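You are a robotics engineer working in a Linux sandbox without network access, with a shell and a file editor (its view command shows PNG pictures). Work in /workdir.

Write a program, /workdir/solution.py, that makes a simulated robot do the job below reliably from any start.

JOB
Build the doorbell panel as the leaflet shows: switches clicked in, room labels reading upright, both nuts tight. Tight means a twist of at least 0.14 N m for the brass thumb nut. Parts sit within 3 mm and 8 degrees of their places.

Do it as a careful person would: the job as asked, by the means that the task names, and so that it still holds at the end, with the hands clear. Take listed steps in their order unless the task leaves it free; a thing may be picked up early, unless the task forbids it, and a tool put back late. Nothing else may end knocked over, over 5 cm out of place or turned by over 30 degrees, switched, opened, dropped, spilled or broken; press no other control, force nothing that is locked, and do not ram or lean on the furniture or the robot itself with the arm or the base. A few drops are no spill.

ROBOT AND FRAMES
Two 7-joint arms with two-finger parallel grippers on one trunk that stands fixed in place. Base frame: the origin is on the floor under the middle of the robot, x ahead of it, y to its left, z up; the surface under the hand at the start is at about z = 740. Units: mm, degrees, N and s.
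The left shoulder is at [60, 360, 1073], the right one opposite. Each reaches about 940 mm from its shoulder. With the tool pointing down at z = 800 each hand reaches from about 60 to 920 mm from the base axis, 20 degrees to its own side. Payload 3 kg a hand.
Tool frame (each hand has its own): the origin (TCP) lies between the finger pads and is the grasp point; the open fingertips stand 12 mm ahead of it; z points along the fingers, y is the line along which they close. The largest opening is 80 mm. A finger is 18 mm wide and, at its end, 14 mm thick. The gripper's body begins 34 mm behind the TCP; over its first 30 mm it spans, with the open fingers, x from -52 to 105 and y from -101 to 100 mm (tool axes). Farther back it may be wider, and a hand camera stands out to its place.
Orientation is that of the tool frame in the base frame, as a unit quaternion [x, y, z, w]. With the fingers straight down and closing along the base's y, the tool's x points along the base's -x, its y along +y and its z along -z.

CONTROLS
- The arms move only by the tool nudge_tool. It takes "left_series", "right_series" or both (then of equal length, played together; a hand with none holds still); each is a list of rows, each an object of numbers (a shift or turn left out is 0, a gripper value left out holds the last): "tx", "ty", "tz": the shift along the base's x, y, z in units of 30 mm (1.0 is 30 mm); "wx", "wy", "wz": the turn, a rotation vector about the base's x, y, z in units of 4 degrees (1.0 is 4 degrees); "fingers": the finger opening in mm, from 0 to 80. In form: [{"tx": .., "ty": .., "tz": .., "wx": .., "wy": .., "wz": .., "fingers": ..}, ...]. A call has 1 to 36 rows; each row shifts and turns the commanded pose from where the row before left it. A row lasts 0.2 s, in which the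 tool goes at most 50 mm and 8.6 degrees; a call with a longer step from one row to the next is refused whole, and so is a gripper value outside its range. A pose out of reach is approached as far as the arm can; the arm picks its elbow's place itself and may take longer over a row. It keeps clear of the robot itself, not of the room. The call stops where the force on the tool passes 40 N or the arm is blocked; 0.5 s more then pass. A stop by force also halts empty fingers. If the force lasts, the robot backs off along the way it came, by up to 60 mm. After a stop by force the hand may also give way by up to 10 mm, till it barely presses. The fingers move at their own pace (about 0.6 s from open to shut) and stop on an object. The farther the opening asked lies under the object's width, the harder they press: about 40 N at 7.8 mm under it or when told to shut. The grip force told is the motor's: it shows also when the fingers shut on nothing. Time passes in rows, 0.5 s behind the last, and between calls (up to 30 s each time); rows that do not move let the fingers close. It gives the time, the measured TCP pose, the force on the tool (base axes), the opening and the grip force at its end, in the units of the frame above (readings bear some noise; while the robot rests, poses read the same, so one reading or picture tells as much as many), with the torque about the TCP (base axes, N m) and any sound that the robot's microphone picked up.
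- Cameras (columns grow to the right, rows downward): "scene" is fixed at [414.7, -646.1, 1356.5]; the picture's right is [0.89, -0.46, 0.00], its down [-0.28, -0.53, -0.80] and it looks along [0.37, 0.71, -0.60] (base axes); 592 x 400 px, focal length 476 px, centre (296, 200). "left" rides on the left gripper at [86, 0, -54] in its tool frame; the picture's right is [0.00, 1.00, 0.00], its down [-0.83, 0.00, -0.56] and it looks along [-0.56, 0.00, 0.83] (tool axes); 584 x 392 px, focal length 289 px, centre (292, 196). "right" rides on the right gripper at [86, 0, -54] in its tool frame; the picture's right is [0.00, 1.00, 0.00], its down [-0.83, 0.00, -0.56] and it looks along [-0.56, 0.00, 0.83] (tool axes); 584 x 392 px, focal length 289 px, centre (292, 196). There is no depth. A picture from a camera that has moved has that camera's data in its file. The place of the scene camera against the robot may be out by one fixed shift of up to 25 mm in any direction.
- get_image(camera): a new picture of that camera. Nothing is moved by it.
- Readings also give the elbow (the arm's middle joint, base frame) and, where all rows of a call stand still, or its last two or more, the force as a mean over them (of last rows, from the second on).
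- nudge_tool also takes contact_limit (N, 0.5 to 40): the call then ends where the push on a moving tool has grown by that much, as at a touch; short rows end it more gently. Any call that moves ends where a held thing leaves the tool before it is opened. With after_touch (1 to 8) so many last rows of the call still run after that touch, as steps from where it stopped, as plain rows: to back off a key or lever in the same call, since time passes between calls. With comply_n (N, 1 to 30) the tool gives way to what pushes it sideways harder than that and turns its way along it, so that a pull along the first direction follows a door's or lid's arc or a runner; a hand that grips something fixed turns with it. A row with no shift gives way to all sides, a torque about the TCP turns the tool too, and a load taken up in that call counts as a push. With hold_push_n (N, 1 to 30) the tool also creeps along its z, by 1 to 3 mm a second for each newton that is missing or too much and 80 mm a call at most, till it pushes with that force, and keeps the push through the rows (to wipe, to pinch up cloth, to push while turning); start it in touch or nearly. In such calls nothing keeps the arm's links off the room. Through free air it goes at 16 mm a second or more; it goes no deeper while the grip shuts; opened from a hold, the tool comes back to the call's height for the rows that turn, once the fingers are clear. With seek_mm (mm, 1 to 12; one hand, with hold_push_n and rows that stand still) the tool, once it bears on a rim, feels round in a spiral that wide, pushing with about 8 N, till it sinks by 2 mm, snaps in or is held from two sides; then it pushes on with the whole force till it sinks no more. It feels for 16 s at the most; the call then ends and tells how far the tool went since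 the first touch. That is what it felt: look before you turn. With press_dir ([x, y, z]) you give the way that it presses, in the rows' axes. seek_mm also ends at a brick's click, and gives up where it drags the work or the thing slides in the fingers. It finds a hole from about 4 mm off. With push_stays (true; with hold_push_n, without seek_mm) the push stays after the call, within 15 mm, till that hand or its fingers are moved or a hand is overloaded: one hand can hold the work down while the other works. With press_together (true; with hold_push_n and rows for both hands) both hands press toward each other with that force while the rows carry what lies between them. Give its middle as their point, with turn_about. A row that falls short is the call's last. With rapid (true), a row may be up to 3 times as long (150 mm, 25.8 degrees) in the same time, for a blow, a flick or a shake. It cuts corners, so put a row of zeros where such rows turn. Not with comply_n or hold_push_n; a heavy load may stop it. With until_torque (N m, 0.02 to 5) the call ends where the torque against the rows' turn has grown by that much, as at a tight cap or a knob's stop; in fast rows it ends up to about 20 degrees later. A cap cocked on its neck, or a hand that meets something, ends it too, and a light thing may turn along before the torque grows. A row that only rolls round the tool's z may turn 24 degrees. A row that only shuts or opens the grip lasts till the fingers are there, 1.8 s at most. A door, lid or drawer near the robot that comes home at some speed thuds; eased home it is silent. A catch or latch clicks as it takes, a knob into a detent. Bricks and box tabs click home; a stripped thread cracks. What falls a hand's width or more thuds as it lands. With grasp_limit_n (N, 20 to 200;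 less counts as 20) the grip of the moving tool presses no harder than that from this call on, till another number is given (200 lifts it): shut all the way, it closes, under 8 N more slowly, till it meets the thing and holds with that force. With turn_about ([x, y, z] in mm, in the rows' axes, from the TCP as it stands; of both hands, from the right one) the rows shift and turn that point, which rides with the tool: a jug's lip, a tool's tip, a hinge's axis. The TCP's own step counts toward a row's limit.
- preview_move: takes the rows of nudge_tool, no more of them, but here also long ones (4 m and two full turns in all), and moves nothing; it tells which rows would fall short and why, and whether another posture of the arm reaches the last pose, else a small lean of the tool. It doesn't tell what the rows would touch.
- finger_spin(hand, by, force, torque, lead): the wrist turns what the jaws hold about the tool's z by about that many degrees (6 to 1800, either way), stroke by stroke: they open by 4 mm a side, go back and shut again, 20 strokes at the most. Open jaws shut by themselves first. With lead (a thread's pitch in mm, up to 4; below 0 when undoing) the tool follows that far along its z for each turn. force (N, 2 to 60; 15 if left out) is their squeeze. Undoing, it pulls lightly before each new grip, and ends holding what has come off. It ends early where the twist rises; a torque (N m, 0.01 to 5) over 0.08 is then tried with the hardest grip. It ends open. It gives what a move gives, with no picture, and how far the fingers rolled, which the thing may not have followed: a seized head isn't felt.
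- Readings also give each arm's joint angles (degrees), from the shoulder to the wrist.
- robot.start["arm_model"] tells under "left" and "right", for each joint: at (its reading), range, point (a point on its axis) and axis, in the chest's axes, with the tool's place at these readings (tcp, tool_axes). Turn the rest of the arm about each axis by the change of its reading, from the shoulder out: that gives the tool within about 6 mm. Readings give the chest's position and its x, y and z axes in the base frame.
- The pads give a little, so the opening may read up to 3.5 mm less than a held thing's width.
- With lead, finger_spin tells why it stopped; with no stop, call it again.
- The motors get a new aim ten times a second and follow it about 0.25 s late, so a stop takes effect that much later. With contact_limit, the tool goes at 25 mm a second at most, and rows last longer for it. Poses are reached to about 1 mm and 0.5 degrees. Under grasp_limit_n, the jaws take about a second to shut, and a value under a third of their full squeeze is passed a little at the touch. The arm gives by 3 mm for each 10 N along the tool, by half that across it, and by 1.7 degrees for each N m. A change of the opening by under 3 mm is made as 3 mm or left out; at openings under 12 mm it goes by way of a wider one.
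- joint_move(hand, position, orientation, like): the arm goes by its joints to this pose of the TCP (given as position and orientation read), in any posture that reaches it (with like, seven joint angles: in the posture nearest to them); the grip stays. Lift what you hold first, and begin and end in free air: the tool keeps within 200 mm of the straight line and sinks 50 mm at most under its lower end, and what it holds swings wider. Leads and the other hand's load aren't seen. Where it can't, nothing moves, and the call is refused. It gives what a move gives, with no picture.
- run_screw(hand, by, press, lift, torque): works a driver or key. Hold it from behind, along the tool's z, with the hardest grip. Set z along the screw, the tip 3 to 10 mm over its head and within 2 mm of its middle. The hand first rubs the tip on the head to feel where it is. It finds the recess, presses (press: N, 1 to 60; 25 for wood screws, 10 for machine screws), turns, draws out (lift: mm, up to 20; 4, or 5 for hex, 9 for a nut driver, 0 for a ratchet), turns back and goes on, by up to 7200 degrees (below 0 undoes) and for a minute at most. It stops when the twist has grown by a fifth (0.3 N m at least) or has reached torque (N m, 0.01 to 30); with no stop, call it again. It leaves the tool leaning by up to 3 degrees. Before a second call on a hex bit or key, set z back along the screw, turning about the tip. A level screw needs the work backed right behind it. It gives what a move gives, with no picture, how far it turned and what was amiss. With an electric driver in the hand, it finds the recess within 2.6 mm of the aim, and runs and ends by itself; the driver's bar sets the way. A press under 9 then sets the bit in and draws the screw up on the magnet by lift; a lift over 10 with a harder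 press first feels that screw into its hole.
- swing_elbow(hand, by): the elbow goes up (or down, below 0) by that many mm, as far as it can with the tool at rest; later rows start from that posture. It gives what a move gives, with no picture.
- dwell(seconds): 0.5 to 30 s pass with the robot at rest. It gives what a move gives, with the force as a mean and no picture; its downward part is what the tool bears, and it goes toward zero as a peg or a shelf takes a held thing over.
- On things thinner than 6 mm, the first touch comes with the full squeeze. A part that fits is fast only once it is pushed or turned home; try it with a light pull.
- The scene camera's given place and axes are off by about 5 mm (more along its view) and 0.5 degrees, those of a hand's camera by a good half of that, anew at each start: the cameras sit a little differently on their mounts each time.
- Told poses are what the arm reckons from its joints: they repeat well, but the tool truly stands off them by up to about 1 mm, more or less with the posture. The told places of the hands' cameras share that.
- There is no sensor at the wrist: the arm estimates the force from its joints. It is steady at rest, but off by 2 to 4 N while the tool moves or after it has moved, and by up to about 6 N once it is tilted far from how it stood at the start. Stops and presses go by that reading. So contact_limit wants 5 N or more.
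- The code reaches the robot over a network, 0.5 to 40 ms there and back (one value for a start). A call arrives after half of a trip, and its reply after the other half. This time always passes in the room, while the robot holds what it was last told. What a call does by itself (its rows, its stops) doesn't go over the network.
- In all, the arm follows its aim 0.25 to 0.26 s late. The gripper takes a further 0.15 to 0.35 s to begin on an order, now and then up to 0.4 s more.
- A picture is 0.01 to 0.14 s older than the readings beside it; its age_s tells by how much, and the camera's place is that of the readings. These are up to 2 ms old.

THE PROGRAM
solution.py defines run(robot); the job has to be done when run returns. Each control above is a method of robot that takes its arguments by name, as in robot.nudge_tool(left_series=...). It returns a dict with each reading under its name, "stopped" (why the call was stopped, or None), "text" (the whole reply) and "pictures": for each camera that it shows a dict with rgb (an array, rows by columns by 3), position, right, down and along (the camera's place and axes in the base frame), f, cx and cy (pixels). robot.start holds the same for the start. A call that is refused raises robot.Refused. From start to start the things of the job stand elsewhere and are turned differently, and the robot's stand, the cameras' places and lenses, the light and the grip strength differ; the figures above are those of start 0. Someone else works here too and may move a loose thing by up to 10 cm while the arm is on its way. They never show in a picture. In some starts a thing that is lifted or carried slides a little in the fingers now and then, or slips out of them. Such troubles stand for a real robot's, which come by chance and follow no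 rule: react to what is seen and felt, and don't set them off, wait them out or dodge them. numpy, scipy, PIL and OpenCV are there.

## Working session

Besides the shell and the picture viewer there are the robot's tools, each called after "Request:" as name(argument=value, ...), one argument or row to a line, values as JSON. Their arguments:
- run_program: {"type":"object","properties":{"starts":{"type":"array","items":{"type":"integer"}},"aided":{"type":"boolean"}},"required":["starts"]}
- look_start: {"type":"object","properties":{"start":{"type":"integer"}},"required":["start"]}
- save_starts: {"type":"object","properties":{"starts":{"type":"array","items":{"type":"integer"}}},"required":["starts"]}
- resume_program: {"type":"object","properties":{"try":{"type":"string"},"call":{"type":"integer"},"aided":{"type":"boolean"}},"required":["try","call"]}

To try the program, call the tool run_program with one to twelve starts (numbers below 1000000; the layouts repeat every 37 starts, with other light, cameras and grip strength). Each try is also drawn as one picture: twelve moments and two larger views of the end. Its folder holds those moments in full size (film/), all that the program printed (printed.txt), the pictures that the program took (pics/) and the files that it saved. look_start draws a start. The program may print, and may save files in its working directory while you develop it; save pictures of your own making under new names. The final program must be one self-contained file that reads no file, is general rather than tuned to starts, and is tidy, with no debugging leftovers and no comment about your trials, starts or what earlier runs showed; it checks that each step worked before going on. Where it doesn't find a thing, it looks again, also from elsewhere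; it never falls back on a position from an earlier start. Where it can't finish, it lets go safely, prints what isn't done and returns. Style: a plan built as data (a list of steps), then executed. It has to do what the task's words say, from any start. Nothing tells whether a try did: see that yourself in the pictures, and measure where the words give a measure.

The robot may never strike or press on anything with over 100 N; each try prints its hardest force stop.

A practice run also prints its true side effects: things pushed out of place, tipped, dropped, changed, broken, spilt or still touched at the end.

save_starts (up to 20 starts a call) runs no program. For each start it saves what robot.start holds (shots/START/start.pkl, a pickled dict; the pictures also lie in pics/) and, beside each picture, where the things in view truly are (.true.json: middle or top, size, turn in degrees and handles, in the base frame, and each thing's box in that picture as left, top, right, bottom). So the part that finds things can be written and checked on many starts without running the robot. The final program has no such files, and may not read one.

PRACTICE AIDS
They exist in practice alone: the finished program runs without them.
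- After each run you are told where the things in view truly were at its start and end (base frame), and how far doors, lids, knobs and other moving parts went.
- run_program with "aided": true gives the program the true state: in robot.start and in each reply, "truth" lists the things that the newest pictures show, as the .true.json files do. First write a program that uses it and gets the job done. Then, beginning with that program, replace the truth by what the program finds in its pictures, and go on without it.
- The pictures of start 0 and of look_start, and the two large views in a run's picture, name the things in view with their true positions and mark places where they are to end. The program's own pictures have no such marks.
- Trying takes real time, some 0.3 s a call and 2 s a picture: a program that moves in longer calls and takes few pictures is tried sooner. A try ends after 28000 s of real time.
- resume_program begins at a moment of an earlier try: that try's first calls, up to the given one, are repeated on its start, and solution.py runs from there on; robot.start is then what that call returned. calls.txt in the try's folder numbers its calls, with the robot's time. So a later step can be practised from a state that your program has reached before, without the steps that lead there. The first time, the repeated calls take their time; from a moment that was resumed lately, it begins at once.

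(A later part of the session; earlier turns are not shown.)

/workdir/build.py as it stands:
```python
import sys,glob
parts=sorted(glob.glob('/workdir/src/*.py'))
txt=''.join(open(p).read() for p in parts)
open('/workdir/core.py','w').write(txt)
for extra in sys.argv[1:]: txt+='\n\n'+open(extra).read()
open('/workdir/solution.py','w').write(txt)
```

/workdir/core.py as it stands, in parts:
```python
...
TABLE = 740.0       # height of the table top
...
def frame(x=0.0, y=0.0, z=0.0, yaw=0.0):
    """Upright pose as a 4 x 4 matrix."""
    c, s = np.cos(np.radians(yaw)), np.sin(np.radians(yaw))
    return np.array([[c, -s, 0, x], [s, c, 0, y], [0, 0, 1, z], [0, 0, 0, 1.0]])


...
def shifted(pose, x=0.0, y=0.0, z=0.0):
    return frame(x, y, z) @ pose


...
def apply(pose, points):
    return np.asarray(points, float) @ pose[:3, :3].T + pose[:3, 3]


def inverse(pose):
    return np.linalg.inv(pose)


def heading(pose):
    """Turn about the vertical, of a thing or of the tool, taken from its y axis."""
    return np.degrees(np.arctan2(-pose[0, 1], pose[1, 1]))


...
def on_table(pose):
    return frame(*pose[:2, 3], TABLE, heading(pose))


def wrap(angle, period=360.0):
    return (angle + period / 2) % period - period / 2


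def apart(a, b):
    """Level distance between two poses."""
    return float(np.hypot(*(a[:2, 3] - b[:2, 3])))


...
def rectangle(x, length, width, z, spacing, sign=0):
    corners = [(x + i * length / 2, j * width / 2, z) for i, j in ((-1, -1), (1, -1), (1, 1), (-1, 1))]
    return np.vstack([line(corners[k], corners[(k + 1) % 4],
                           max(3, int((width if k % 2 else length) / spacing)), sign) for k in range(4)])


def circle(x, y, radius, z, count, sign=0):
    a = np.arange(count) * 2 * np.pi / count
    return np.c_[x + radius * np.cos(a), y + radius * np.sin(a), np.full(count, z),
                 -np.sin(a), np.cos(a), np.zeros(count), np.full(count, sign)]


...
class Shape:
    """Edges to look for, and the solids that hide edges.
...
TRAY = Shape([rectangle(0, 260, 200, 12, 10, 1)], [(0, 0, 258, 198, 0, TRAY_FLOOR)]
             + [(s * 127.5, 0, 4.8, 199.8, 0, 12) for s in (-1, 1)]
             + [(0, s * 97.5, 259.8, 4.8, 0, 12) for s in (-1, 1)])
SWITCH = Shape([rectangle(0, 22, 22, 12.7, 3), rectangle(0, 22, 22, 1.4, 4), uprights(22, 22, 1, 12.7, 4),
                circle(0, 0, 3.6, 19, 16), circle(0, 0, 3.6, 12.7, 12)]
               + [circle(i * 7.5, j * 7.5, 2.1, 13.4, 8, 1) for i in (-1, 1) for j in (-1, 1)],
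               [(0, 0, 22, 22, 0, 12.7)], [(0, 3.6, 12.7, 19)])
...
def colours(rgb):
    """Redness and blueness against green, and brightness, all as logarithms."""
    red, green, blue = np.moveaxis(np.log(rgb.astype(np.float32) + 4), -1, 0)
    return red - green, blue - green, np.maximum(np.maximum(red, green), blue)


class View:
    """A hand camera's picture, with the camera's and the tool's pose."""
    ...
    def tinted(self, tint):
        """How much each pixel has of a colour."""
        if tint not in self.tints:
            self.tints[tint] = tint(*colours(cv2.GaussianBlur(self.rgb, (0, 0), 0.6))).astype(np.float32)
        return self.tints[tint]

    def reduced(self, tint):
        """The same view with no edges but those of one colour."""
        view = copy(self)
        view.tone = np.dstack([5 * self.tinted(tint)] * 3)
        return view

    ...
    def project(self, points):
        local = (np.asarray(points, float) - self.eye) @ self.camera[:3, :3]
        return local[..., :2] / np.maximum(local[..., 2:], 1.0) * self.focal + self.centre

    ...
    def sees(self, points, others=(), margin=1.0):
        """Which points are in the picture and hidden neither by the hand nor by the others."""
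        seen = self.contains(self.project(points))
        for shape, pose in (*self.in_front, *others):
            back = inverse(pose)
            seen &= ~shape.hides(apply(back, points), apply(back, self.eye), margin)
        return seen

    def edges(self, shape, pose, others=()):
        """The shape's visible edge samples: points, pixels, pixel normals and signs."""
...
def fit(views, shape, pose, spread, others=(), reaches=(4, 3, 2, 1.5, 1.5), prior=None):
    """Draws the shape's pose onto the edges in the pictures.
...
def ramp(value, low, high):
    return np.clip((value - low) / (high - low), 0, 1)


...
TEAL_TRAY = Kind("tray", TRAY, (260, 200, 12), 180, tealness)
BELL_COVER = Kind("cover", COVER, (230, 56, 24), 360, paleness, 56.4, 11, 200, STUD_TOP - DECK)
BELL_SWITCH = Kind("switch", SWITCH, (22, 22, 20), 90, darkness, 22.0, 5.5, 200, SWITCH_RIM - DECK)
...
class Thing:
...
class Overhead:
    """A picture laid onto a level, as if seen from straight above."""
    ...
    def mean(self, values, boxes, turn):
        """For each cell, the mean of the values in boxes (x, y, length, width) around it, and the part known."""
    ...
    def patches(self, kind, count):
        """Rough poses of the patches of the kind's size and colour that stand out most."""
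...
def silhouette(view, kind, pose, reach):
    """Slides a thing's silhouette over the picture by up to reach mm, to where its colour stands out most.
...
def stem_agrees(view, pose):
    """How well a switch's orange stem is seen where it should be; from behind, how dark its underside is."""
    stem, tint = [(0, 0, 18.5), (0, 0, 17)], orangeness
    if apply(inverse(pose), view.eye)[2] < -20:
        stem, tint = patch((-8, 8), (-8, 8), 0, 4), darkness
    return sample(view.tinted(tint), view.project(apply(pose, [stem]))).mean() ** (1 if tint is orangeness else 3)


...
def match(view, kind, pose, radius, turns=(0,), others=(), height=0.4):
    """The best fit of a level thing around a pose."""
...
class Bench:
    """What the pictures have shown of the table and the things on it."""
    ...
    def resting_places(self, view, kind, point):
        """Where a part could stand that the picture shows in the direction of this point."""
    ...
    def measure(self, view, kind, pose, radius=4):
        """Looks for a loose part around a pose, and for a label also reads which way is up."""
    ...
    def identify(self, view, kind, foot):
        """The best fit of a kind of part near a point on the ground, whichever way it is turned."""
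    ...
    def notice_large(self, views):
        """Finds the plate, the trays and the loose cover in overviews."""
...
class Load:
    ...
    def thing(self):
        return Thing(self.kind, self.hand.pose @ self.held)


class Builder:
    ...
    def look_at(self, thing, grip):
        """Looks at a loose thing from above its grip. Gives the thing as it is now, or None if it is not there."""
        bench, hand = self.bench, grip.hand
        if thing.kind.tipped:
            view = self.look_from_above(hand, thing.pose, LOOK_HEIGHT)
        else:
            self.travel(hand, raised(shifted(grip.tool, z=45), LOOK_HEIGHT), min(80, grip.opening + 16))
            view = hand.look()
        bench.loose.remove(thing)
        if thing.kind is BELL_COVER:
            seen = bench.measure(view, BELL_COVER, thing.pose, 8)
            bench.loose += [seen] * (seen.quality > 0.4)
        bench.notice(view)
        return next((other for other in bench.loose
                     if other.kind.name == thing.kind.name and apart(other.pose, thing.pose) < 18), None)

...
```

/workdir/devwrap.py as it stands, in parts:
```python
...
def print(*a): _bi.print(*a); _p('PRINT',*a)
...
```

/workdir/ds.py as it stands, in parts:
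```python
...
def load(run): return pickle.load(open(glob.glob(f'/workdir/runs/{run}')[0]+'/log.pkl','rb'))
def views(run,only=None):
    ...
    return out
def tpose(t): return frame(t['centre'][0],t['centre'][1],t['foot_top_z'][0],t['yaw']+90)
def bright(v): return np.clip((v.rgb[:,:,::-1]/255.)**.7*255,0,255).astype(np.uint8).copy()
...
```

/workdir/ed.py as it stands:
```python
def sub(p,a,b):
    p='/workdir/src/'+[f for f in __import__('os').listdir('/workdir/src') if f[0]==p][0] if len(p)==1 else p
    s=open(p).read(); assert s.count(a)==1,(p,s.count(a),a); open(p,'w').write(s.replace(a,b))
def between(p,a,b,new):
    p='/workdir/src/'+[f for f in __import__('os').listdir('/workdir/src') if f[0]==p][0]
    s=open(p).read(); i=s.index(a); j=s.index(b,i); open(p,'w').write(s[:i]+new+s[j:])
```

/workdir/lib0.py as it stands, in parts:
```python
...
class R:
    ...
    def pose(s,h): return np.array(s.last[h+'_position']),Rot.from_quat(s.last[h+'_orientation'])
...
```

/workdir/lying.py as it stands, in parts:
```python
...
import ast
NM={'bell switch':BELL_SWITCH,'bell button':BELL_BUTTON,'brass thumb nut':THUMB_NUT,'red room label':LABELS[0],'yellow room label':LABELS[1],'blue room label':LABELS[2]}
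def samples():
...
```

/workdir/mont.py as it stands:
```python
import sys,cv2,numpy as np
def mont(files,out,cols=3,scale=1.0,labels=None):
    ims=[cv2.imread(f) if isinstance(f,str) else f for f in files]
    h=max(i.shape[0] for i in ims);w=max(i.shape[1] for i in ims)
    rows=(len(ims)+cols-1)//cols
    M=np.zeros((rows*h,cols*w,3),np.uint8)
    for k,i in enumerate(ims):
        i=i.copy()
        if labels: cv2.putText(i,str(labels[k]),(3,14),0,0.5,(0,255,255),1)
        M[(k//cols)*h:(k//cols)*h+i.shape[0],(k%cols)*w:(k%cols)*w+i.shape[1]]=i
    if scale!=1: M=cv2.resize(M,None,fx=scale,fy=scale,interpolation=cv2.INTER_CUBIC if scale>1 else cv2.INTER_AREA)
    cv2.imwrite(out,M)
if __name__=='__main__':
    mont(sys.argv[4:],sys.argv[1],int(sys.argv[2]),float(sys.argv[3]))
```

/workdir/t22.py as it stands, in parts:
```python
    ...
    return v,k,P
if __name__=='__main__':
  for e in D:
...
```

View /workdir/v/a.png

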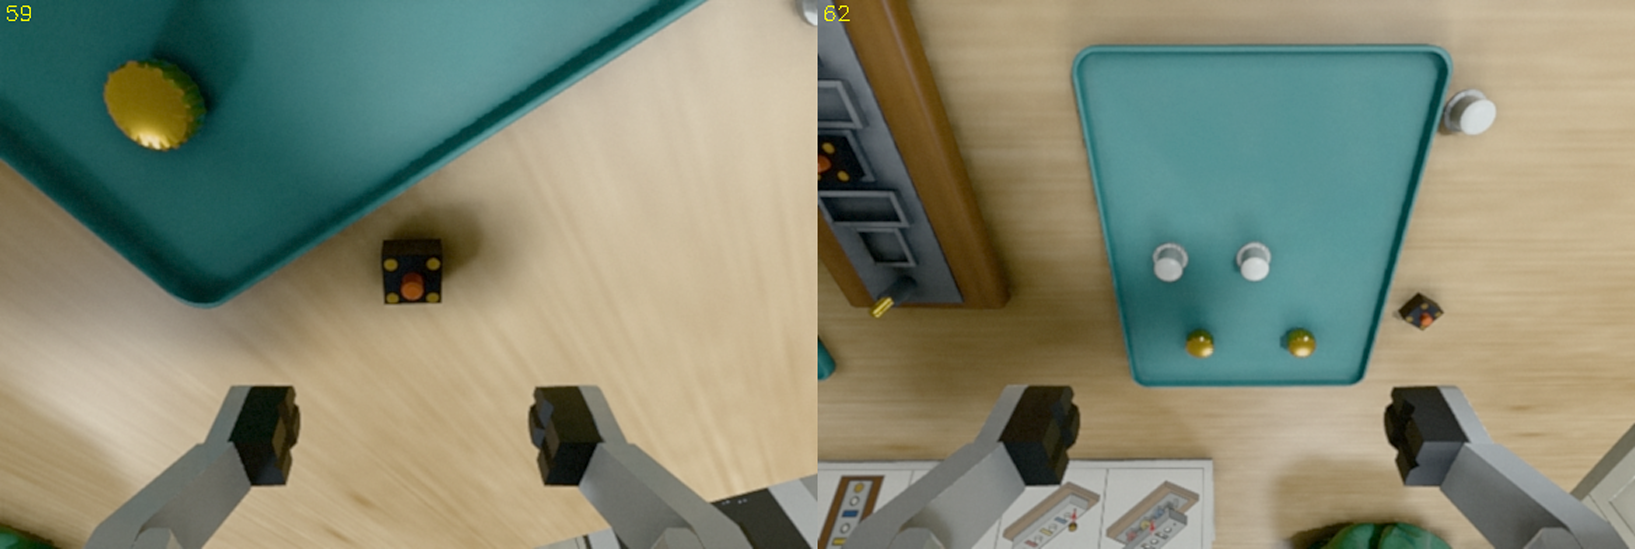

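```bash
cd /workdir; cat > t24.py <<'EOF'
from ds import *
(i,s,v,tr),=views('026_start35',only={59})
ab=Overhead(v,TABLE+10,2.0); B=Bench()
for p in ab.patches(BELL_SWITCH,8):
    print(p[:3,3].round(),[(t.pose[:3,3].round(1),round(t.quality,2)) for f in B.resting_places(v,BELL_SWITCH,p[:3,3]) for t in B.identify(v,BELL_SWITCH,f)])
P=frame(793.5,349.4,740,57); print(silhouette(v,BELL_SWITCH,P,6).quality,match(v,BELL_SWITCH,P,3).quality,stem_agrees(v,P))
u,w=v.project(apply(P,[5,0,12])).astype(int); print(v.rgb[w-2:w+3,u-2:u+3].mean((0,1)), [c[w,u] for c in colours(v.rgb)])
cv2.imwrite('v/a.png',np.hstack([v.rgb[:,:,::-1],cv2.cvtColor((v.tinted(darkness)*255).astype(np.uint8),cv2.COLOR_GRAY2BGR)]))
EOF
python3 t24.py; for f in exp5 exp6 exp7 exp8; do echo "## $f"; cut -c1-220 $f.py | head -40; done
```

```text
[784. 340. 750.] [(array([773. , 342.4, 740. ]), 0.05)]
[820. 260. 750.] [(array([822.1, 257.5, 739.9]), 0.05)]
[804. 328. 750.] [(array([788.7, 330.6, 740. ]), 0.05)]
[840. 328. 750.] [(array([820.1, 329.4, 740. ]), 0.02)]
[884. 268. 750.] [(array([895.3, 263. , 740. ]), 0.01)]
[862. 328. 750.] [(array([843.6, 327.3, 740. ]), 0.02)]
[884. 290. 750.] [(array([895.3, 285. , 740. ]), 0.01)]
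0.3081795573234558 0.48514232095588034 1.0
[98.6  39.52  3.96] [np.float32(0.8735287), np.float32(-1.81529), np.float32(4.634729)]
## exp5
def run(robot):
    L=Hand(robot,'left')
    for f in(10,14,18,22,26,30):
        try: r=L.press(f,comply_n=2)
        except robot.Refused as e: print('ref',e); r=L.press(f)
        print(f,r['left_position'],r['left_ft_force'],r['clock'],r['text'].split('\n')[-1][:80],r['stopped'])
        if 'snap' in r['text']: break
    L.jaws(34); print(L.pose[:3,3])
    for k in range(3): L.take(L.nudge([{'tz':10/30}]),None); print(L.pose[:3,3],L.reply['left_ft_force'])
## exp6
def run(robot):
    L=Hand(robot,'left'); f=open('trace.txt','w')
    def P(*a): print(*a,file=f,flush=True)
    def st(tag): r=L.reply; P(tag,r['clock'],r['left_position'],round(heading(L.pose),1),'F',r['left_ft_force'],'T',r['left_wrist_torque'][2],r['left_gripper_width'],r['left_grip_force'],(r['stopped'] or '')[:90],[l for 
    def truth():
        t=robot.get_image(camera='left').get('truth') or []
        P('   ',[(x['name'][:16],x['centre'],x['yaw']) for x in t if ('nut' in x['name'] and x['centre'][0]<600) or 'plate' in x['name']])
    def tq(n=4):
        v=[]
        for _ in range(n): L.take(L.nudge([{}]),None); v.append(L.reply['left_wrist_torque'][2])
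        return v
    def diff(tag):
        st(tag); a=tq(); L.take(L.nudge([{'fingers':31}]),None); b=tq(); P('   held',a,'open',b,'diff',round(np.mean(a)-np.mean(b),3)); truth()
    L.jaws(31)
    top=tool_pose(548.0,26.8,802,38)
    L.move(top,pace=15)
    turn=[{'fingers':0}]+[{'wz':-19/4}]*4; back=[{'wz':19/4}]*4
    for k in range(9):
        L.take(L.nudge((turn+[{'fingers':31}]+back)*3,grasp_limit_n=20),None); st(f'three{k}')
        if k in(0,4,7,8): truth()
    for k in range(4):
        L.take(L.nudge(turn,grasp_limit_n=20),None); diff('light'); L.take(L.nudge(back),None)
    for g in(26,32,200):
        L.take(L.nudge([{'fingers':0},{}]+[{'wz':-3/4}]*5,grasp_limit_n=g),None); diff(f'grip{g}')
    L.take(L.nudge([{'fingers':0},{}]+[{'wz':-3/4}]*5,grasp_limit_n=g),None); diff(f'grip{g}')
    L.rise()
    P(robot.dwell(seconds=2)['text'])
## exp7
def _exp(robot):
    b=Builder(robot); b.survey(); rng=np.random.default_rng(int(robot.start['left_position'][0]*10))
    for k in range(14):
        c=[t for t in b.bench.loose if t.kind in SMALL_PARTS and not getattr(t,'done',0)]
        if not c: break
        t=c[0]; b.bench.loose.remove(t); b.bench.loose.append(t); t.done=1
        R=b.bench.relief(2,t); hands=sorted(b.hands,key=lambda h:h in b.parked)
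        g=next((g for g in grips(hands,t,(0,),False) if g.fits(R,g.tool)),None)
        if g is None: continue
        try:
            if not b.grasp(t,g): continue
            h=g.hand; h.move(shifted(h.aim,z=55))
            p=h.aim[:3,3].copy(); mode=rng.integers(3)
            tilt=(-55,-62,-70)[mode]; p[2]=(775,785,815)[mode]; p[0]=np.clip(p[0],620,690)+rng.uniform(-20,20)
            yaw=rng.uniform(-60,60)+180*0
            goal=tool_pose(*p,yaw,tilt)
            while h.margin(goal)<5 and p[0]>500: p[0]-=10; goal=tool_pose(*p,yaw,tilt)
            if abs(p[1]-b.bench.plate[1,3])<150: p[1]=b.bench.plate[1,3]+150*np.sign(p[1]-b.bench.plate[1,3]); goal=tool_pose(*p,yaw,tilt)
            h.move(shifted(goal,z=850-p[2])); h.move(goal,contact_limit=8); h.jaws(g.width+25); b.load=None; h.rise(); h.rise()
            _p('DROP',t.kind.name,mode)
            h.move(tool_pose(p[0],p[1],880),opening=80); h.look()
            tr=robot.log[-1][2]['truth']; key=t.kind.name.split()[0]
            cand=[x for x in tr if key in x['name'] and 'tray' not in x['name'] and x['centre'][2]>700]
            if not cand: continue
            x=min(cand,key=lambda x:np.hypot(*(x['centre'][:2]-p[:2]))); _p('LIES',x)
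            for z,yaw in((860,0),(818,rng.uniform(-60,60))):
                goal=tool_pose(*x['centre'][:2],z,yaw)
                if h.margin(goal)>3: b.travel(h,goal,80 if z>850 else 60); h.look()
        except Setback as e: _p('SB',e); b.load=None
    b.overview(); b.withdraw()
_run=_exp
## exp8
def _exp(robot):
    h=Hand(robot,'left'); h.move(tool_pose(660,420,860),opening=30)
    for tilt,yaw in ((0,0),(26,-90),(34,-90),(42,-90),(50,-90),(-44,0),(-52,0),(-60,0),(-68,0)):
        x=690 if tilt>=0 else 590; y=330 if tilt>0 else 400
        t=np.radians(abs(tilt)); z=740+12*np.cos(t)+9*np.sin(t)
        h.move(tool_pose(x,y,840,yaw,tilt)); h.move(tool_pose(x,y,z+(45 if abs(tilt)>30 else 12),yaw,tilt),contact_limit=8)
        h.move(tool_pose(x,y,z-3,yaw,tilt),pace=1.5,contact_limit=6)
        _p('TOUCH',tilt,_show(h.pose),'tip clearance',round(h.pose[2,3]-z,1),h.reading('joint angles')); h.rise()
        if tilt in(42,-60): robot.get_image(camera='scene')
_run=_exp
```

View /workdir/v/a.png

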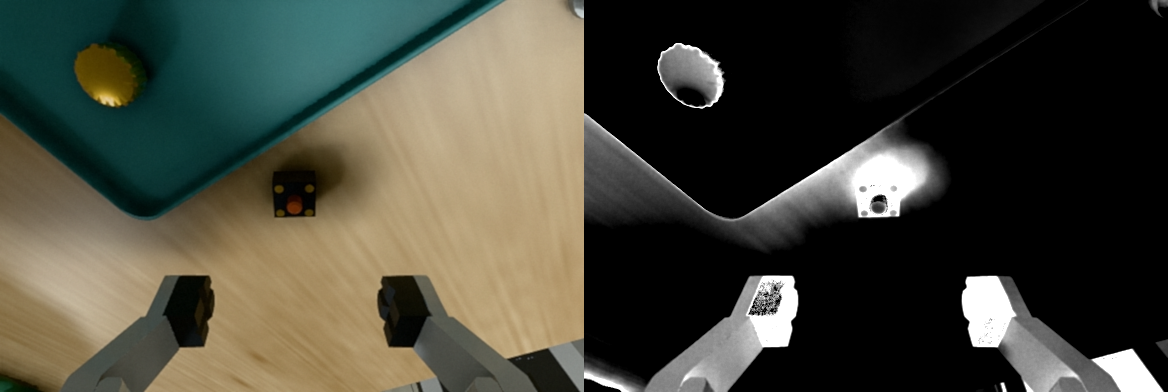

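```bash
cd /workdir; cat > t25.py <<'EOF'
# collects views with loose small parts
from ds import *
out=[]
for d in sorted(glob.glob('runs/02[026]_*')):
    run=d.split('/')[1]; L=open(d+'/trace.txt').read()
    ns=[int(m) for m in re.findall(r'#(\d+) look\n     notice',L)]
    if run=='026_start35': ns=ns[:6]
    for i,s,v,tr in views(run,only=set(ns)):
        out.append(dict(run=run,i=i,tr=tr,rgb=cv2.imencode('.png',v.rgb)[1],f=v.focal,c=v.centre,tool=v.tool,mount=inverse(v.tool)@v.camera,op=v.opening,tr0=load(run)[0][2]['truth'] if not out or out[-1]['run']!=run else out[-1]['tr0']))
pickle.dump(out,open('loose.pkl','wb')); print(len(out))
EOF
python3 t25.py; cat > t26.py <<'EOF'
from ds import *
import core,sys
from multiprocessing import Pool
D=pickle.load(open('loose.pkl','rb'))
def mk(e): return View(dict(rgb=cv2.imdecode(e['rgb'],1),f=e['f'],cx=e['c'][0]+.5,cy=e['c'][1]+.5),e['tool'],e['mount'],e['op'])
def dk(a,b_): 
    def f(r,b,v): return ramp(v,a,b_)*ramp(r,-0.7,-0.3)*ramp(r,1.2,0.7)
    return f
V={'now':dk(4.9,4.0),'g1':dk(4.9,3.3),'g2':dk(4.6,3.2),'g3':dk(4.6,3.6)}
def one(e):
    v=mk(e); B=Bench(); B.trays=[Thing(TEAL_TRAY,on_table(tpose(t))) for t in e['tr0'] if 'tray' in t['name']]; R=[]
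    sw=[t for t in e['tr'] if t['name']=='bell switch' and t['foot_top_z'][0]<746 and not t['tilt'] and v.sees(apply(tpose(t),SWITCH.corners)).all()]
    if not sw: return R
    ab=Overhead(v,TABLE+10,2.0); res={}
    for n,f in V.items():
        k=replace(BELL_SWITCH,tint=f)
        core.BELL_SWITCH=k
        res[n]=[t for p in ab.patches(k,8) for ft in B.resting_places(v,k,p[:3,3]) for t in B.identify(v,k,ft)]
    for t in sw: R.append((e['run'],e['i'],round(e['tool'][2,3]),[round(max([x.quality for x in res[n] if apart(x.pose,tpose(t))<4],default=0),2) for n in V]))
    R.append((e['run'],e['i'],-1,[round(max([x.quality for x in res[n] if all(apart(x.pose,tpose(t))>14 for t in e['tr'] if t['name']=='bell switch')],default=0),2) for n in V]))
    return R
if __name__=='__main__':
    R=sum(Pool(2).map(one,D),[]); Q=np.array([r[3] for r in R if r[2]>0]); F=np.array([r[3] for r in R if r[2]<0])
    print(list(V),len(Q),'miss',(Q<.3).sum(0),'weak',(Q<.4).sum(0),'mean',Q.mean(0).round(2),'false max',F.max(0))
    for r in R:
        if r[2]>0 and min(r[3])<.36: print(r)
EOF
time python3 t26.py
```

```text
518
['now', 'g1', 'g2', 'g3'] 153 miss [7 7 8 5] weak [ 9 16 35 20] mean [0.6  0.52 0.47 0.53] false max [0.15 0.14 0.16 0.15]
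('020_start22', 20, 818, [0.24, 0.19, 0.42, 0.5])
('020_start4', 20, 818, [0.51, 0.39, 0.31, 0.37])
('022_start15', 20, 818, [0.47, 0.36, 0, 0.31])
('022_start15', 20, 818, [0.4, 0.31, 0, 0])
('022_start15', 40, 818, [0.34, 0.27, 0.45, 0.53])
('022_start24', 20, 818, [0.41, 0.31, 0, 0.26])
('022_start24', 20, 818, [0.53, 0.4, 0.32, 0.38])
('022_start26', 20, 818, [0.48, 0.37, 0.31, 0.36])
('022_start27', 20, 818, [0.52, 0.41, 0.34, 0.4])
('022_start31', 71, 818, [0.52, 0.4, 0.31, 0.36])
('022_start36', 61, 817, [0.62, 0.59, 0.26, 0.27])
('022_start9', 20, 818, [0.49, 0.37, 0.28, 0.33])
('022_start9', 20, 818, [0.54, 0.4, 0.32, 0.37])
('026_start15', 21, 818, [0.17, 0.13, 0.3, 0.35])
('026_start15', 24, 817, [0.48, 0.37, 0.31, 0.37])
('026_start15', 43, 818, [0.29, 0.51, 0.45, 0.53])
('026_start26', 21, 818, [0.5, 0.38, 0.32, 0.38])
('026_start27', 21, 818, [0.53, 0.41, 0.35, 0.41])
('026_start35', 59, 818, [0, 0.57, 0.6, 0.56])
('026_start35', 64, 818, [0, 0.52, 0.55, 0])
('026_start8', 21, 818, [0.39, 0.29, 0, 0])
('026_start8', 21, 818, [0.23, 0.17, 0.29, 0.35])
('026_start8', 24, 818, [0.47, 0.35, 0.27, 0.32])
('026_start8', 24, 818, [0.51, 0.21, 0.3, 0.36])
('026_start8', 43, 818, [0.22, 0.16, 0.3, 0.36])
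('026_start9', 21, 818, [0.52, 0.4, 0.33, 0.39])
real	3m14.060s
user	5m43.043s
sys	0m0.705s
```

```bash
cd /workdir; cat > /tmp/e1.py <<'EOF'
from ed import *
sub('g','''        if thing.kind is BELL_COVER:
            seen = bench.measure(view, BELL_COVER, thing.pose, 8)
            bench.loose += [seen] * (seen.quality > 0.4)
''','''        radius, needed = (4, 0.17) if thing.kind.small else (8, 0.4)
        seen = bench.measure(view, thing.kind, thing.pose, radius)
        if seen.quality > needed:
            bench.loose.append(seen)
''')
EOF
PYTHONPATH=/workdir python3 /tmp/e1.py; awk '/> mount switch -70/{c++} c>=1' runs/026_start3/trace.txt | grep -v notice | cut -c1-250 | head -84
```

```text
> mount switch -70.80 21.00 function
> hand_for (620.78 -113.05 781.13 -0.00 0.00)
< hand_for  left
     choose switch(794.45 237.60 739.90 112.12 0.00) left(792.94 241.31 757.40 -67.88 0.00) o44 c5.3
   #60 t98.0 nudge l [675.4, -99.5, 834.4] F[-1.4, 0.1, 1.0] w34.1 g0.0  
   #61 t101.1 nudge l [793.0, 242.0, 817.9] F[-0.7, 1.0, 1.7] w60.0 g0.1  
   #62 look
     choose switch(795.36 238.75 739.95 111.59 0.00) left(795.36 238.75 757.45 -68.41 0.00) o36 c4.3
> grasp switch(795.36 238.75 739.95 111.59 0.00) left(795.36 238.75 757.45 -68.41 0.00) o36 c4.3
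   #63 t103.9 nudge l [795.5, 238.7, 780.9] F[-1.4, 0.6, 0.5] w36.0 g0.0  
   #64 look
> lower left (795.60 238.66 757.45 -68.41 0.00)
   #65 t105.6 nudge l [796.5, 239.6, 763.4] F[-0.7, 1.3, 1.6] w36.0 g0.0 {'contact_limit': 8} stopped in row 5 (left hand): the force on the tool changed by as much as was asked
< lower RAISED Setback('the fingers met something on their way down')
< grasp RAISED Setback('the fingers met something on their way down')
< mount RAISED Setback('the fingers met something on their way down')
PRINT click in switch 3: the fingers met something on their way down
> recover
> refind_plate left
   #66 t106.9 nudge l [796.4, 239.1, 835.3] F[-1.4, 0.7, 0.1] w36.0 g0.1  
   #67 t110.1 nudge l [690.3, -100.6, 860.9] F[-0.8, 0.5, 0.5] w79.9 g0.1  
   #68 look
     plate (690.17 -100.48 739.73 10.57 0.00) q0.71 sh0.92
> mount switch -70.80 21.00 function
> hand_for (620.57 -113.46 780.73 -0.00 0.00)
< hand_for  left
     choose switch(795.36 238.75 739.95 111.59 0.00) left(795.36 238.75 757.45 -68.41 0.00) o36 c4.3
   #69 t113.4 nudge l [795.2, 238.8, 818.4] F[-0.4, 0.5, 0.0] w52.1 g0.0  
   #70 look
     choose switch(795.36 238.58 739.96 22.06 0.00) left(793.85 242.28 757.46 -67.94 0.00) o44 c5.3
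> grasp switch(795.36 238.58 739.96 22.06 0.00) left(793.85 242.28 757.46 -67.94 0.00) o44 c5.3
   #71 t116.6 nudge l [793.8, 241.8, 781.6] F[-1.0, 0.9, 0.5] w43.9 g0.2  
   #72 look
> lower left (794.13 242.12 757.46 -67.94 0.00)
   #73 t118.6 nudge l [794.0, 242.0, 763.9] F[-2.4, 1.5, 1.5] w43.9 g0.3 {'contact_limit': 8} stopped in row 6 (left hand): the force on the tool changed by as much as was asked
< lower RAISED Setback('the fingers met something on their way down')
< grasp RAISED Setback('the fingers met something on their way down')
< mount RAISED Setback('the fingers met something on their way down')
PRINT click in switch 3: the fingers met something on their way down
> recover
> refind_plate left
   #74 t119.9 nudge l [794.1, 242.4, 834.7] F[-0.8, -0.7, 0.3] w43.9 g0.1  
   #75 t123.0 nudge l [690.6, -101.2, 859.9] F[-0.6, 0.8, 0.5] w79.9 g0.0  
   #76 look
     plate (689.90 -100.56 739.60 10.58 0.00) q0.69 sh0.91
> mount switch -70.80 21.00 function
> hand_for (620.31 -113.56 780.60 -0.00 0.00)
< hand_for  left
     choose switch(795.36 238.58 739.96 22.06 0.00) left(793.85 242.28 757.46 -67.94 0.00) o44 c5.3
   #77 t126.4 nudge l [794.6, 242.4, 817.3] F[-1.4, 0.2, 0.5] w60.0 g0.0  
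   #78 look
     choose switch(795.32 238.60 739.97 22.13 0.00) left(793.81 242.30 757.47 -67.87 0.00) o44 c5.3
> grasp switch(795.32 238.60 739.97 22.13 0.00) left(793.81 242.30 757.47 -67.87 0.00) o44 c5.3
   #79 t129.8 nudge l [794.5, 241.7, 780.9] F[-0.9, 1.0, 0.7] w43.9 g0.0  
   #80 look
> lower left (794.11 242.47 757.47 -67.87 0.00)
   #81 t131.6 nudge l [794.4, 242.2, 763.2] F[-0.9, 0.7, 0.1] w43.9 g0.1 {'contact_limit': 8} stopped in row 5 (left hand): the force on the tool changed by as much as was asked
< lower RAISED Setback('the fingers met something on their way down')
< grasp RAISED Setback('the fingers met something on their way down')
< mount RAISED Setback('the fingers met something on their way down')
PRINT click in switch 3: the fingers met something on their way down
> recover
> refind_plate left
   #82 t132.9 nudge l [795.1, 242.3, 834.7] F[-0.9, 0.3, 0.2] w43.9 g0.1  
   #83 t136.0 nudge l [690.1, -100.8, 859.6] F[-1.9, 2.1, 0.1] w79.9 g0.0  
   #84 look
     plate (690.24 -100.41 739.54 10.59 0.00) q0.70 sh0.92
> mount switch -70.80 21.00 function
> hand_for (620.65 -113.42 780.54 -0.00 0.00)
< hand_for  left
     choose switch(795.32 238.60 739.97 22.13 0.00) left(793.81 242.30 757.47 -67.87 0.00) o44 c5.3
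   #85 t139.4 nudge l [793.8, 242.1, 817.9] F[-1.0, 1.3, 1.0] w60.0 g0.1  
   #86 look
     choose switch(795.45 238.71 739.94 21.81 0.00) left(793.96 242.42 757.44 -68.19 0.00) o44 c5.3
> grasp switch(795.45 238.71 739.94 21.81 0.00) left(793.96 242.42 757.44 -68.19 0.00) o44 c5.3
   #87 t142.7 nudge l [793.7, 242.3, 781.2] F[-0.6, 0.3, 0.5] w43.9 g0.1  
   #88 look
> lower left (794.23 242.10 757.44 -68.19 0.00)
   #89 t144.4 nudge l [794.6, 241.9, 757.2] F[-0.7, 0.2, 0.9] w43.9 g0.1 {'contact_limit': 8} 
   #90 t145.9 nudge l [794.6, 241.9, 757.3] F[-0.7, 0.1, 0.8] w21.1 g36.0 {'grasp_limit_n': 200} 
< grasp  True
     grasp q0.69 sh0.97 (795.71 238.39 739.98 21.75 0.00) held(-3.66 0.00 17.33 0.00 0.11)
> align (-70.80 0.00 21.00 -0.00 0.00)
   #91 t147.3 nudge l [794.2, 242.4, 789.8] F[-0.1, 0.4, 0.9] w21.1 g36.0  
```

```bash
cd /workdir; awk '/> mount button -70/{c++} c>=1' runs/026_start8/trace.txt | grep -v notice | cut -c1-250 | head -40; echo; awk '/> put_plate/{c++} c>=1' runs/026_start27/trace.txt | cut -c1-250 | head -60
```

```text
> mount button -70.80 35.50 function
> hand_for (579.12 -77.23 795.81 -0.00 0.00)
< hand_for  left
     choose button(734.16 237.11 739.92 0.00 0.00) left(734.16 237.11 757.92 45.00 0.00) o40 c1.5
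   #167 t258.2 nudge l [734.8, 237.4, 817.0] F[0.2, 0.3, -2.2] w56.1 g0.0  
   #168 look
     choose button(733.29 236.68 739.88 0.00 0.00) left(733.29 236.68 757.88 -0.00 0.00) o32 c2.0
> grasp button(733.29 236.68 739.88 0.00 0.00) left(733.29 236.68 757.88 -0.00 0.00) o32 c2.0
   #169 t260.3 nudge l [734.4, 237.6, 834.5] F[0.6, -0.9, -2.3] w56.1 g0.1  
   #170 t262.7 nudge l [733.1, 236.6, 781.8] F[0.1, -0.8, -2.0] w31.5 g0.1  
   #171 look
> lower left (733.98 235.80 757.88 -0.00 0.00)
   #172 t264.5 nudge l [734.1, 235.8, 764.5] F[0.0, 1.6, -0.8] w31.4 g0.1 {'contact_limit': 8} stopped in row 5 (left hand): the force on the tool changed by as much as was asked
< lower RAISED Setback('the fingers met something on their way down')
< grasp RAISED Setback('the fingers met something on their way down')
< mount RAISED Setback('the fingers met something on their way down')
PRINT set button 3: the fingers met something on their way down
> recover
> refind_plate left
   #173 t265.8 nudge l [734.2, 236.2, 834.8] F[-1.0, 1.1, -2.1] w31.5 g0.0  
   #174 t268.7 nudge l [649.7, -76.8, 860.1] F[0.3, 0.4, -1.3] w79.9 g0.1  
   #175 look
     plate (649.98 -75.76 740.22 1.20 0.00) q0.62 sh0.84
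> mount button -70.80 35.50 function
> hand_for (579.20 -77.24 795.72 -0.00 0.00)
< hand_for  left
     choose button(733.29 236.68 739.88 0.00 0.00) left(733.29 236.68 757.88 -0.00 0.00) o32 c2.0
   #176 t272.0 nudge l [732.8, 236.6, 817.5] F[1.3, -0.3, -0.7] w47.0 g0.0  
   #177 look
     choose button(733.78 235.63 739.96 0.00 0.00) left(733.78 235.63 757.96 60.00 0.00) o40 c2.0
> grasp button(733.78 235.63 739.96 0.00 0.00) left(733.78 235.63 757.96 60.00 0.00) o40 c2.0
   #178 t274.5 nudge l [732.5, 236.7, 834.9] F[-1.0, -0.1, -1.8] w47.0 g0.0  
   #179 t277.5 nudge l [733.6, 235.5, 782.0] F[-0.3, 0.6, -2.2] w41.2 g0.1  
   #180 look
> lower left (733.31 236.93 757.96 60.00 0.00)
   #181 t279.4 nudge l [733.4, 237.0, 758.4] F[0.2, 0.4, -1.0] w41.2 g0.1 {'contact_limit': 8} 
   #182 t281.3 nudge l [733.5, 237.0, 757.9] F[-1.1, -0.5, -0.6] w17.1 g22.0 {'grasp_limit_n': 25} 
< grasp  True
     grasp q0.53 sh0.94 (733.31 236.93 739.98 -0.00 0.00) held(0.23 0.00 17.91 0.00 0.26)
> align (-70.80 0.00 35.50 -0.00 0.00)

> put_plate_back
> slide_plate (766.21 -135.71 740.00 -8.01 0.00)
> refind_plate right
   #353 t716.2 nudge l [479.1, 399.9, 978.6] F[0.8, -1.0, 0.1] w37.1 g0.2  
   #354 t719.2 nudge r [639.5, -117.1, 859.3] F[1.1, 1.2, -0.6] w80.0 g0.1  
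   #355 look
     plate (639.23 -116.30 740.64 -7.77 0.00) q0.62 sh0.83
   #356 t720.9 nudge r [596.2, -110.8, 808.4] F[0.5, -1.4, 1.4] w76.0 g0.0  
   #357 t722.7 nudge r [595.7, -110.5, 784.1] F[-0.3, 0.5, 1.5] w76.0 g0.1 {'contact_limit': 8} 
   #358 t724.6 nudge r [595.7, -110.5, 784.1] F[0.0, 1.2, 1.5] w55.9 g28.8 {'grasp_limit_n': 30} 
   #359 t726.1 nudge r [598.9, -111.2, 784.3] F[-2.1, -0.2, 0.9] w55.9 g28.6 {'contact_limit': 20} stopped in row 3 (right hand): the force on the tool changed by as much as was asked
   #360 t727.0 nudge r [598.8, -111.2, 784.3] F[-0.8, 0.1, 0.6] w55.9 g28.7  
   #361 t728.4 nudge r [599.0, -111.4, 784.3] F[-0.8, 0.1, 0.1] w75.9 g0.1  
> refind_plate right
   #362 t729.5 nudge r [598.4, -110.5, 834.9] F[-0.4, -0.2, 0.0] w75.9 g0.1  
   #363 t730.9 nudge r [641.4, -116.6, 859.5] F[-2.1, 1.1, 1.8] w80.0 g0.0  
   #364 look
     plate (641.70 -116.41 740.55 -7.35 0.00) q0.62 sh0.82
< slide_plate RAISED Setback('the plate did not follow the hand')
< put_plate_back RAISED Setback('the plate did not follow the hand')
PRINT slide the panel back to where the plate lay: the plate did not follow the hand
> recover
> refind_plate right
   #365 t732.2 nudge r [641.4, -116.5, 859.6] F[-2.1, 1.0, 1.9] w80.0 g0.0  
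   #366 look
     plate (641.75 -116.39 740.56 -7.33 0.00) q0.61 sh0.81
> put_plate_back
> slide_plate (766.21 -135.71 740.00 -8.01 0.00)
> refind_plate right
   #367 t733.5 nudge r [641.4, -116.5, 859.6] F[-2.1, 1.1, 1.8] w80.0 g0.0  
   #368 look
     plate (641.77 -116.40 740.54 -7.34 0.00) q0.62 sh0.83
   #369 t735.2 nudge r [599.0, -110.8, 808.7] F[-0.1, 0.3, 0.7] w75.9 g0.1  
   #370 t737.0 nudge r [598.8, -111.0, 783.9] F[-0.3, -0.6, 1.2] w75.9 g0.1 {'contact_limit': 8} 
   #371 t738.7 nudge r [598.7, -111.1, 783.8] F[-0.7, -0.9, 1.4] w55.9 g28.6 {'grasp_limit_n': 30} 
   #372 t744.7 nudge r [723.1, -129.1, 788.1] F[-2.8, -0.2, -7.1] w55.9 g29.0 {'contact_limit': 20} 
   #373 t746.1 nudge r [722.5, -128.5, 785.3] F[-3.2, 0.9, -3.6] w55.9 g28.4  
   #374 t747.4 nudge r [723.7, -129.2, 784.4] F[-0.1, 0.7, 0.0] w75.9 g0.1  
> refind_plate right
   #375 t748.6 nudge r [723.7, -128.6, 835.0] F[1.4, 0.0, -0.7] w75.9 g0.1  
   #376 t749.9 nudge r [766.4, -134.2, 859.7] F[-1.5, -1.6, 0.4] w80.0 g0.1  
   #377 look
     plate (766.38 -134.49 740.82 -8.07 0.00) q0.63 sh0.85
> withdraw
   #378 t753.6 nudge r [479.9, -399.2, 980.3] F[1.6, -0.1, 0.3] w80.0 g0.0  
PRINT The doorbell panel is built.
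```

```bash
cd /workdir; python3 build.py devwrap.py; cat > t27.py <<'EOF'
from ds import *
from multiprocessing import Pool
def one(d):
    run=d.split('/')[1]; L=open(d+'/trace.txt').read(); a=L[L.index('> overview'):]; a=a[:a.index('< overview')]
    ns=[int(m) for m in re.findall(r'#(\d+) look',a)]
    V=views(run,only=set(ns)); B=Bench(); B.notice_large([v for _,_,v,_ in V]); out=run
    for t in load(run)[0][2]['truth']:
        if 'tray' in t['name']:
            e=min(B.trays,key=lambda x:apart(x.pose,tpose(t))); out+=f" | {t['name'][5:8]} {(e.pose[:2,3]-t['centre'][:2]).round(1)} {wrap(heading(e.pose)-t['yaw']-90,180):.1f}"
    return out
print('\n'.join(Pool(2).map(one,sorted(glob.glob('runs/026_*')))))
EOF
python3 t27.py; python3 - <<'EOF'
from ds import *
ims=[]
for run,n,P in(('026_start3',62,frame(795,120,740,0)),('026_start8',168,frame(731,106,740,0))):
    (i,s,v,tr),=views(run,only={n}); im=bright(v)
    for p in v.edges(TRAY,P)[1]: cv2.circle(im,tuple(int(a) for a in p),2,(255,0,255),-1)
    ims.append(im)
cv2.imwrite('v/a.png',np.hstack(ims))
EOF
```

```text
026_start1 | cov [-0.7 -1.2] -0.1 | swi [ 0.6 -1.5] -0.0
026_start15 | swi [-2.1 -0.3] -0.3 | cov [-4.2 -2.9] -0.3
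026_start2 | cov [-2.3 -1.4] -0.6 | swi [-0.8  0.2] -0.1
026_start20 | cov [-1.6  1.4] -0.4 | swi [-1.7 -0.2] 0.2
026_start26 | swi [-3.1 -1.3] 0.2 | cov [-1.   0.2] 0.5
026_start27 | cov [-1.5  3.9] -0.6 | swi [-1.7 -0.3] -0.0
026_start29 | swi [-1.   1.1] 0.0 | cov [-2.9  0.7] -0.4
026_start3 | cov [-3.7 -0.2] 0.3 | swi [-4.4 -3.6] -0.1
026_start35 | cov [-1.9 -0.7] -0.6 | swi [-2.3 -1.8] -0.3
026_start5 | swi [-1.2 -0. ] 0.3 | cov [-2.3  1. ] -0.6
026_start8 | swi [-2.8 -1.6] 0.1 | cov [-1.4 -0.1] 0.4
026_start9 | cov [-0.9  1.6] 0.3 | swi [-2.9 -1.4] -0.2
```

View /workdir/v/a.png

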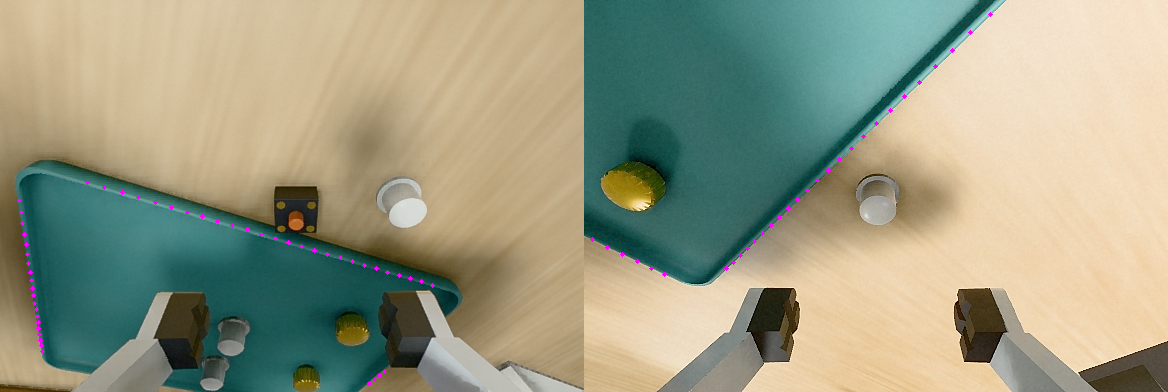

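```bash
cd /workdir; cat > t27.py <<'EOF'
from ds import *
import core
from multiprocessing import Pool
class Sil(Shape):
    def outline(s,eye):
        e=s.edges; out=np.c_[e[:,4],-e[:,3]]; facing=((eye[:2]-e[:,:2])*out).sum(1)>0
        return e[facing==(e[:,2]<6)]
M={'top':TRAY,'both':Shape([rectangle(0,260,200,12,10,1),rectangle(0,260,200,0.5,10,1)],TRAY.boxes),
 'sil':Sil([rectangle(0,260,200,12,10,1),rectangle(0,260,200,0.5,10,1)],TRAY.boxes),
 'sil2':Sil([rectangle(0,260,200,12,10,1),rectangle(0,260,200,3,10,1)],TRAY.boxes)}
def one(d):
    run=d.split('/')[1]; L=open(d+'/trace.txt').read(); a=L[L.index('> overview'):]; a=a[:a.index('< overview')]
    ns=[int(m) for m in re.findall(r'#(\d+) look',a)]
    V=views(run,only=set(ns)); R=[]
    for t in load(run)[0][2]['truth']:
        if 'tray' in t['name']:
            P=on_table(tpose(t)); v=max((x[2] for x in V),key=lambda v:v.sees(apply(P,TRAY.corners)).mean()-apart(v.tool,P)/1e4); r=[]
            for n,sh in M.items():
                e=match(v.reduced(tealness),replace(TEAL_TRAY,shape=sh),shifted(P,3,-2),15,(-5,-2.5,0,2.5,5),height=1); r.append(np.r_[e.pose[:3,3]-P[:3,3],e.quality])
            R.append(r)
    return R
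R=np.array(sum(Pool(2).map(one,sorted(glob.glob('runs/02[26]_*'))),[]))
for k,n in enumerate(M): print(n,R[:,k].mean(0).round(2),R[:,k].std(0).round(2),np.abs(R[:,k]).max(0).round(1),R[:,k,3].min().round(2))
EOF
python3 t27.py
```

```text
top [-1.74 -0.56 -1.45  0.88] [1.07 1.72 0.64 0.08] [4.2 4.2 2.5 1. ] 0.62
both [-1.17 -0.63 -1.62  0.59] [2.18 1.75 0.61 0.09] [5.  4.6 2.8 0.7] 0.37
sil [ 2.7  -1.42 -2.35  0.76] [1.08 1.33 0.86 0.19] [5.  4.7 3.5 1. ] 0.29
sil2 [ 1.8  -1.29 -2.47  0.85] [1.07 1.3  0.86 0.16] [4.1 4.5 3.7 1. ] 0.29
```

```bash
cd /workdir; cat > t28.py <<'EOF'
from t26 import *
class Sil(Shape):
    def outline(s,eye):
        e=s.edges; out=np.c_[e[:,4],-e[:,3]]; facing=((eye[:2]-e[:,:2])*out).sum(1)>0
        return e[facing==(e[:,2]<6)]
M={f'sil{z}_{d}':Sil([rectangle(0,260-d,200-d,zt,6,1),rectangle(0,260-d,200-d,z,6,1)],[(0,0,250,190,0,4)]) for zt,z,d in((12,0,0),(12,2,0),(11,2,0),(11,1,1))}
def one(e):
    R=[]
    if e['tool'][2,3]>830: return R
    v=mk(e); rng=np.random.default_rng(e['i'])
    for t in e['tr']:
        if 'tray' in t['name'] or t['foot_top_z'][0]>746 or np.hypot(*(t['centre'][:2]-e['tool'][:2,3]))>12: continue
        for tt in e['tr0']:
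            if 'tray' not in tt['name']: continue
            P=on_table(tpose(tt)); loc=apply(inverse(P),t['centre']); gap=np.abs(np.abs(loc[:2])-(130,100)); ax=gap.argmin()
            if gap[ax]>45 or abs(loc[1-ax])>140: continue
            r=[]; S=shifted(P,*rng.uniform(-4,4,2))
            for n,sh in M.items():
                p,s=fit([v.reduced(tealness)],sh,S,(4,4,.01,.01,.01,.5),(),(12,8,4,2))
                d=(apply(inverse(p),t['centre'])-loc)[ax]*np.sign(loc[ax]); r.append((d,s))
            R.append(r)
    return R
if __name__=='__main__':
    R=np.array(sum(Pool(2).map(one,D),[])); print(R.shape)
    for k,n in enumerate(M): print(n,R[:,k].mean(0).round(2),R[:,k].std(0).round(2),np.percentile(R[:,k,0],[0,5,95,100]).round(1),np.percentile(R[:,k,1],[0,5]).round(2))
EOF
python3 t28.py
```

```text
multiprocessing.pool.RemoteTraceback: 
"""
Traceback (most recent call last):
  File "/workdir/t28.py", line 12, in one
    if 'tray' in t['name'] or t['foot_top_z'][0]>746 or np.hypot(*(t['centre'][:2]-e['tool'][:2,3]))>12: continue
                              ~^^^^^^^^^^^^^^
KeyError: 'foot_top_z'
"""

The above exception was the direct cause of the following exception:

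Traceback (most recent call last):
  File "/workdir/t28.py", line 24, in <module>
    R=np.array(sum(Pool(2).map(one,D),[])); print(R.shape)
                   ~~~~~~~~~~~^^^^^^^
KeyError: 'foot_top_z'
```

```bash
cd /workdir; sed -i "s/if 'tray' in t\['name'\] or t\['foot_top_z'\]/if 'tray' in t['name'] or 'foot_top_z' not in t or t['foot_top_z']/" t28.py; python3 t28.py 2>&1 | tail -8
```

```text
(121, 3, 2)
sil0_0 [1.32 0.85] [1.74 0.13] [-1.  -0.6  4.  12. ] [0.52 0.62]
sil2_0 [0.69 0.91] [1.38 0.1 ] [-1.3 -1.   2.9 10.1] [0.61 0.68]
sil1_1 [0.36 0.87] [1.6  0.11] [-1.8 -1.4  2.9 10.6] [0.51 0.62]
```

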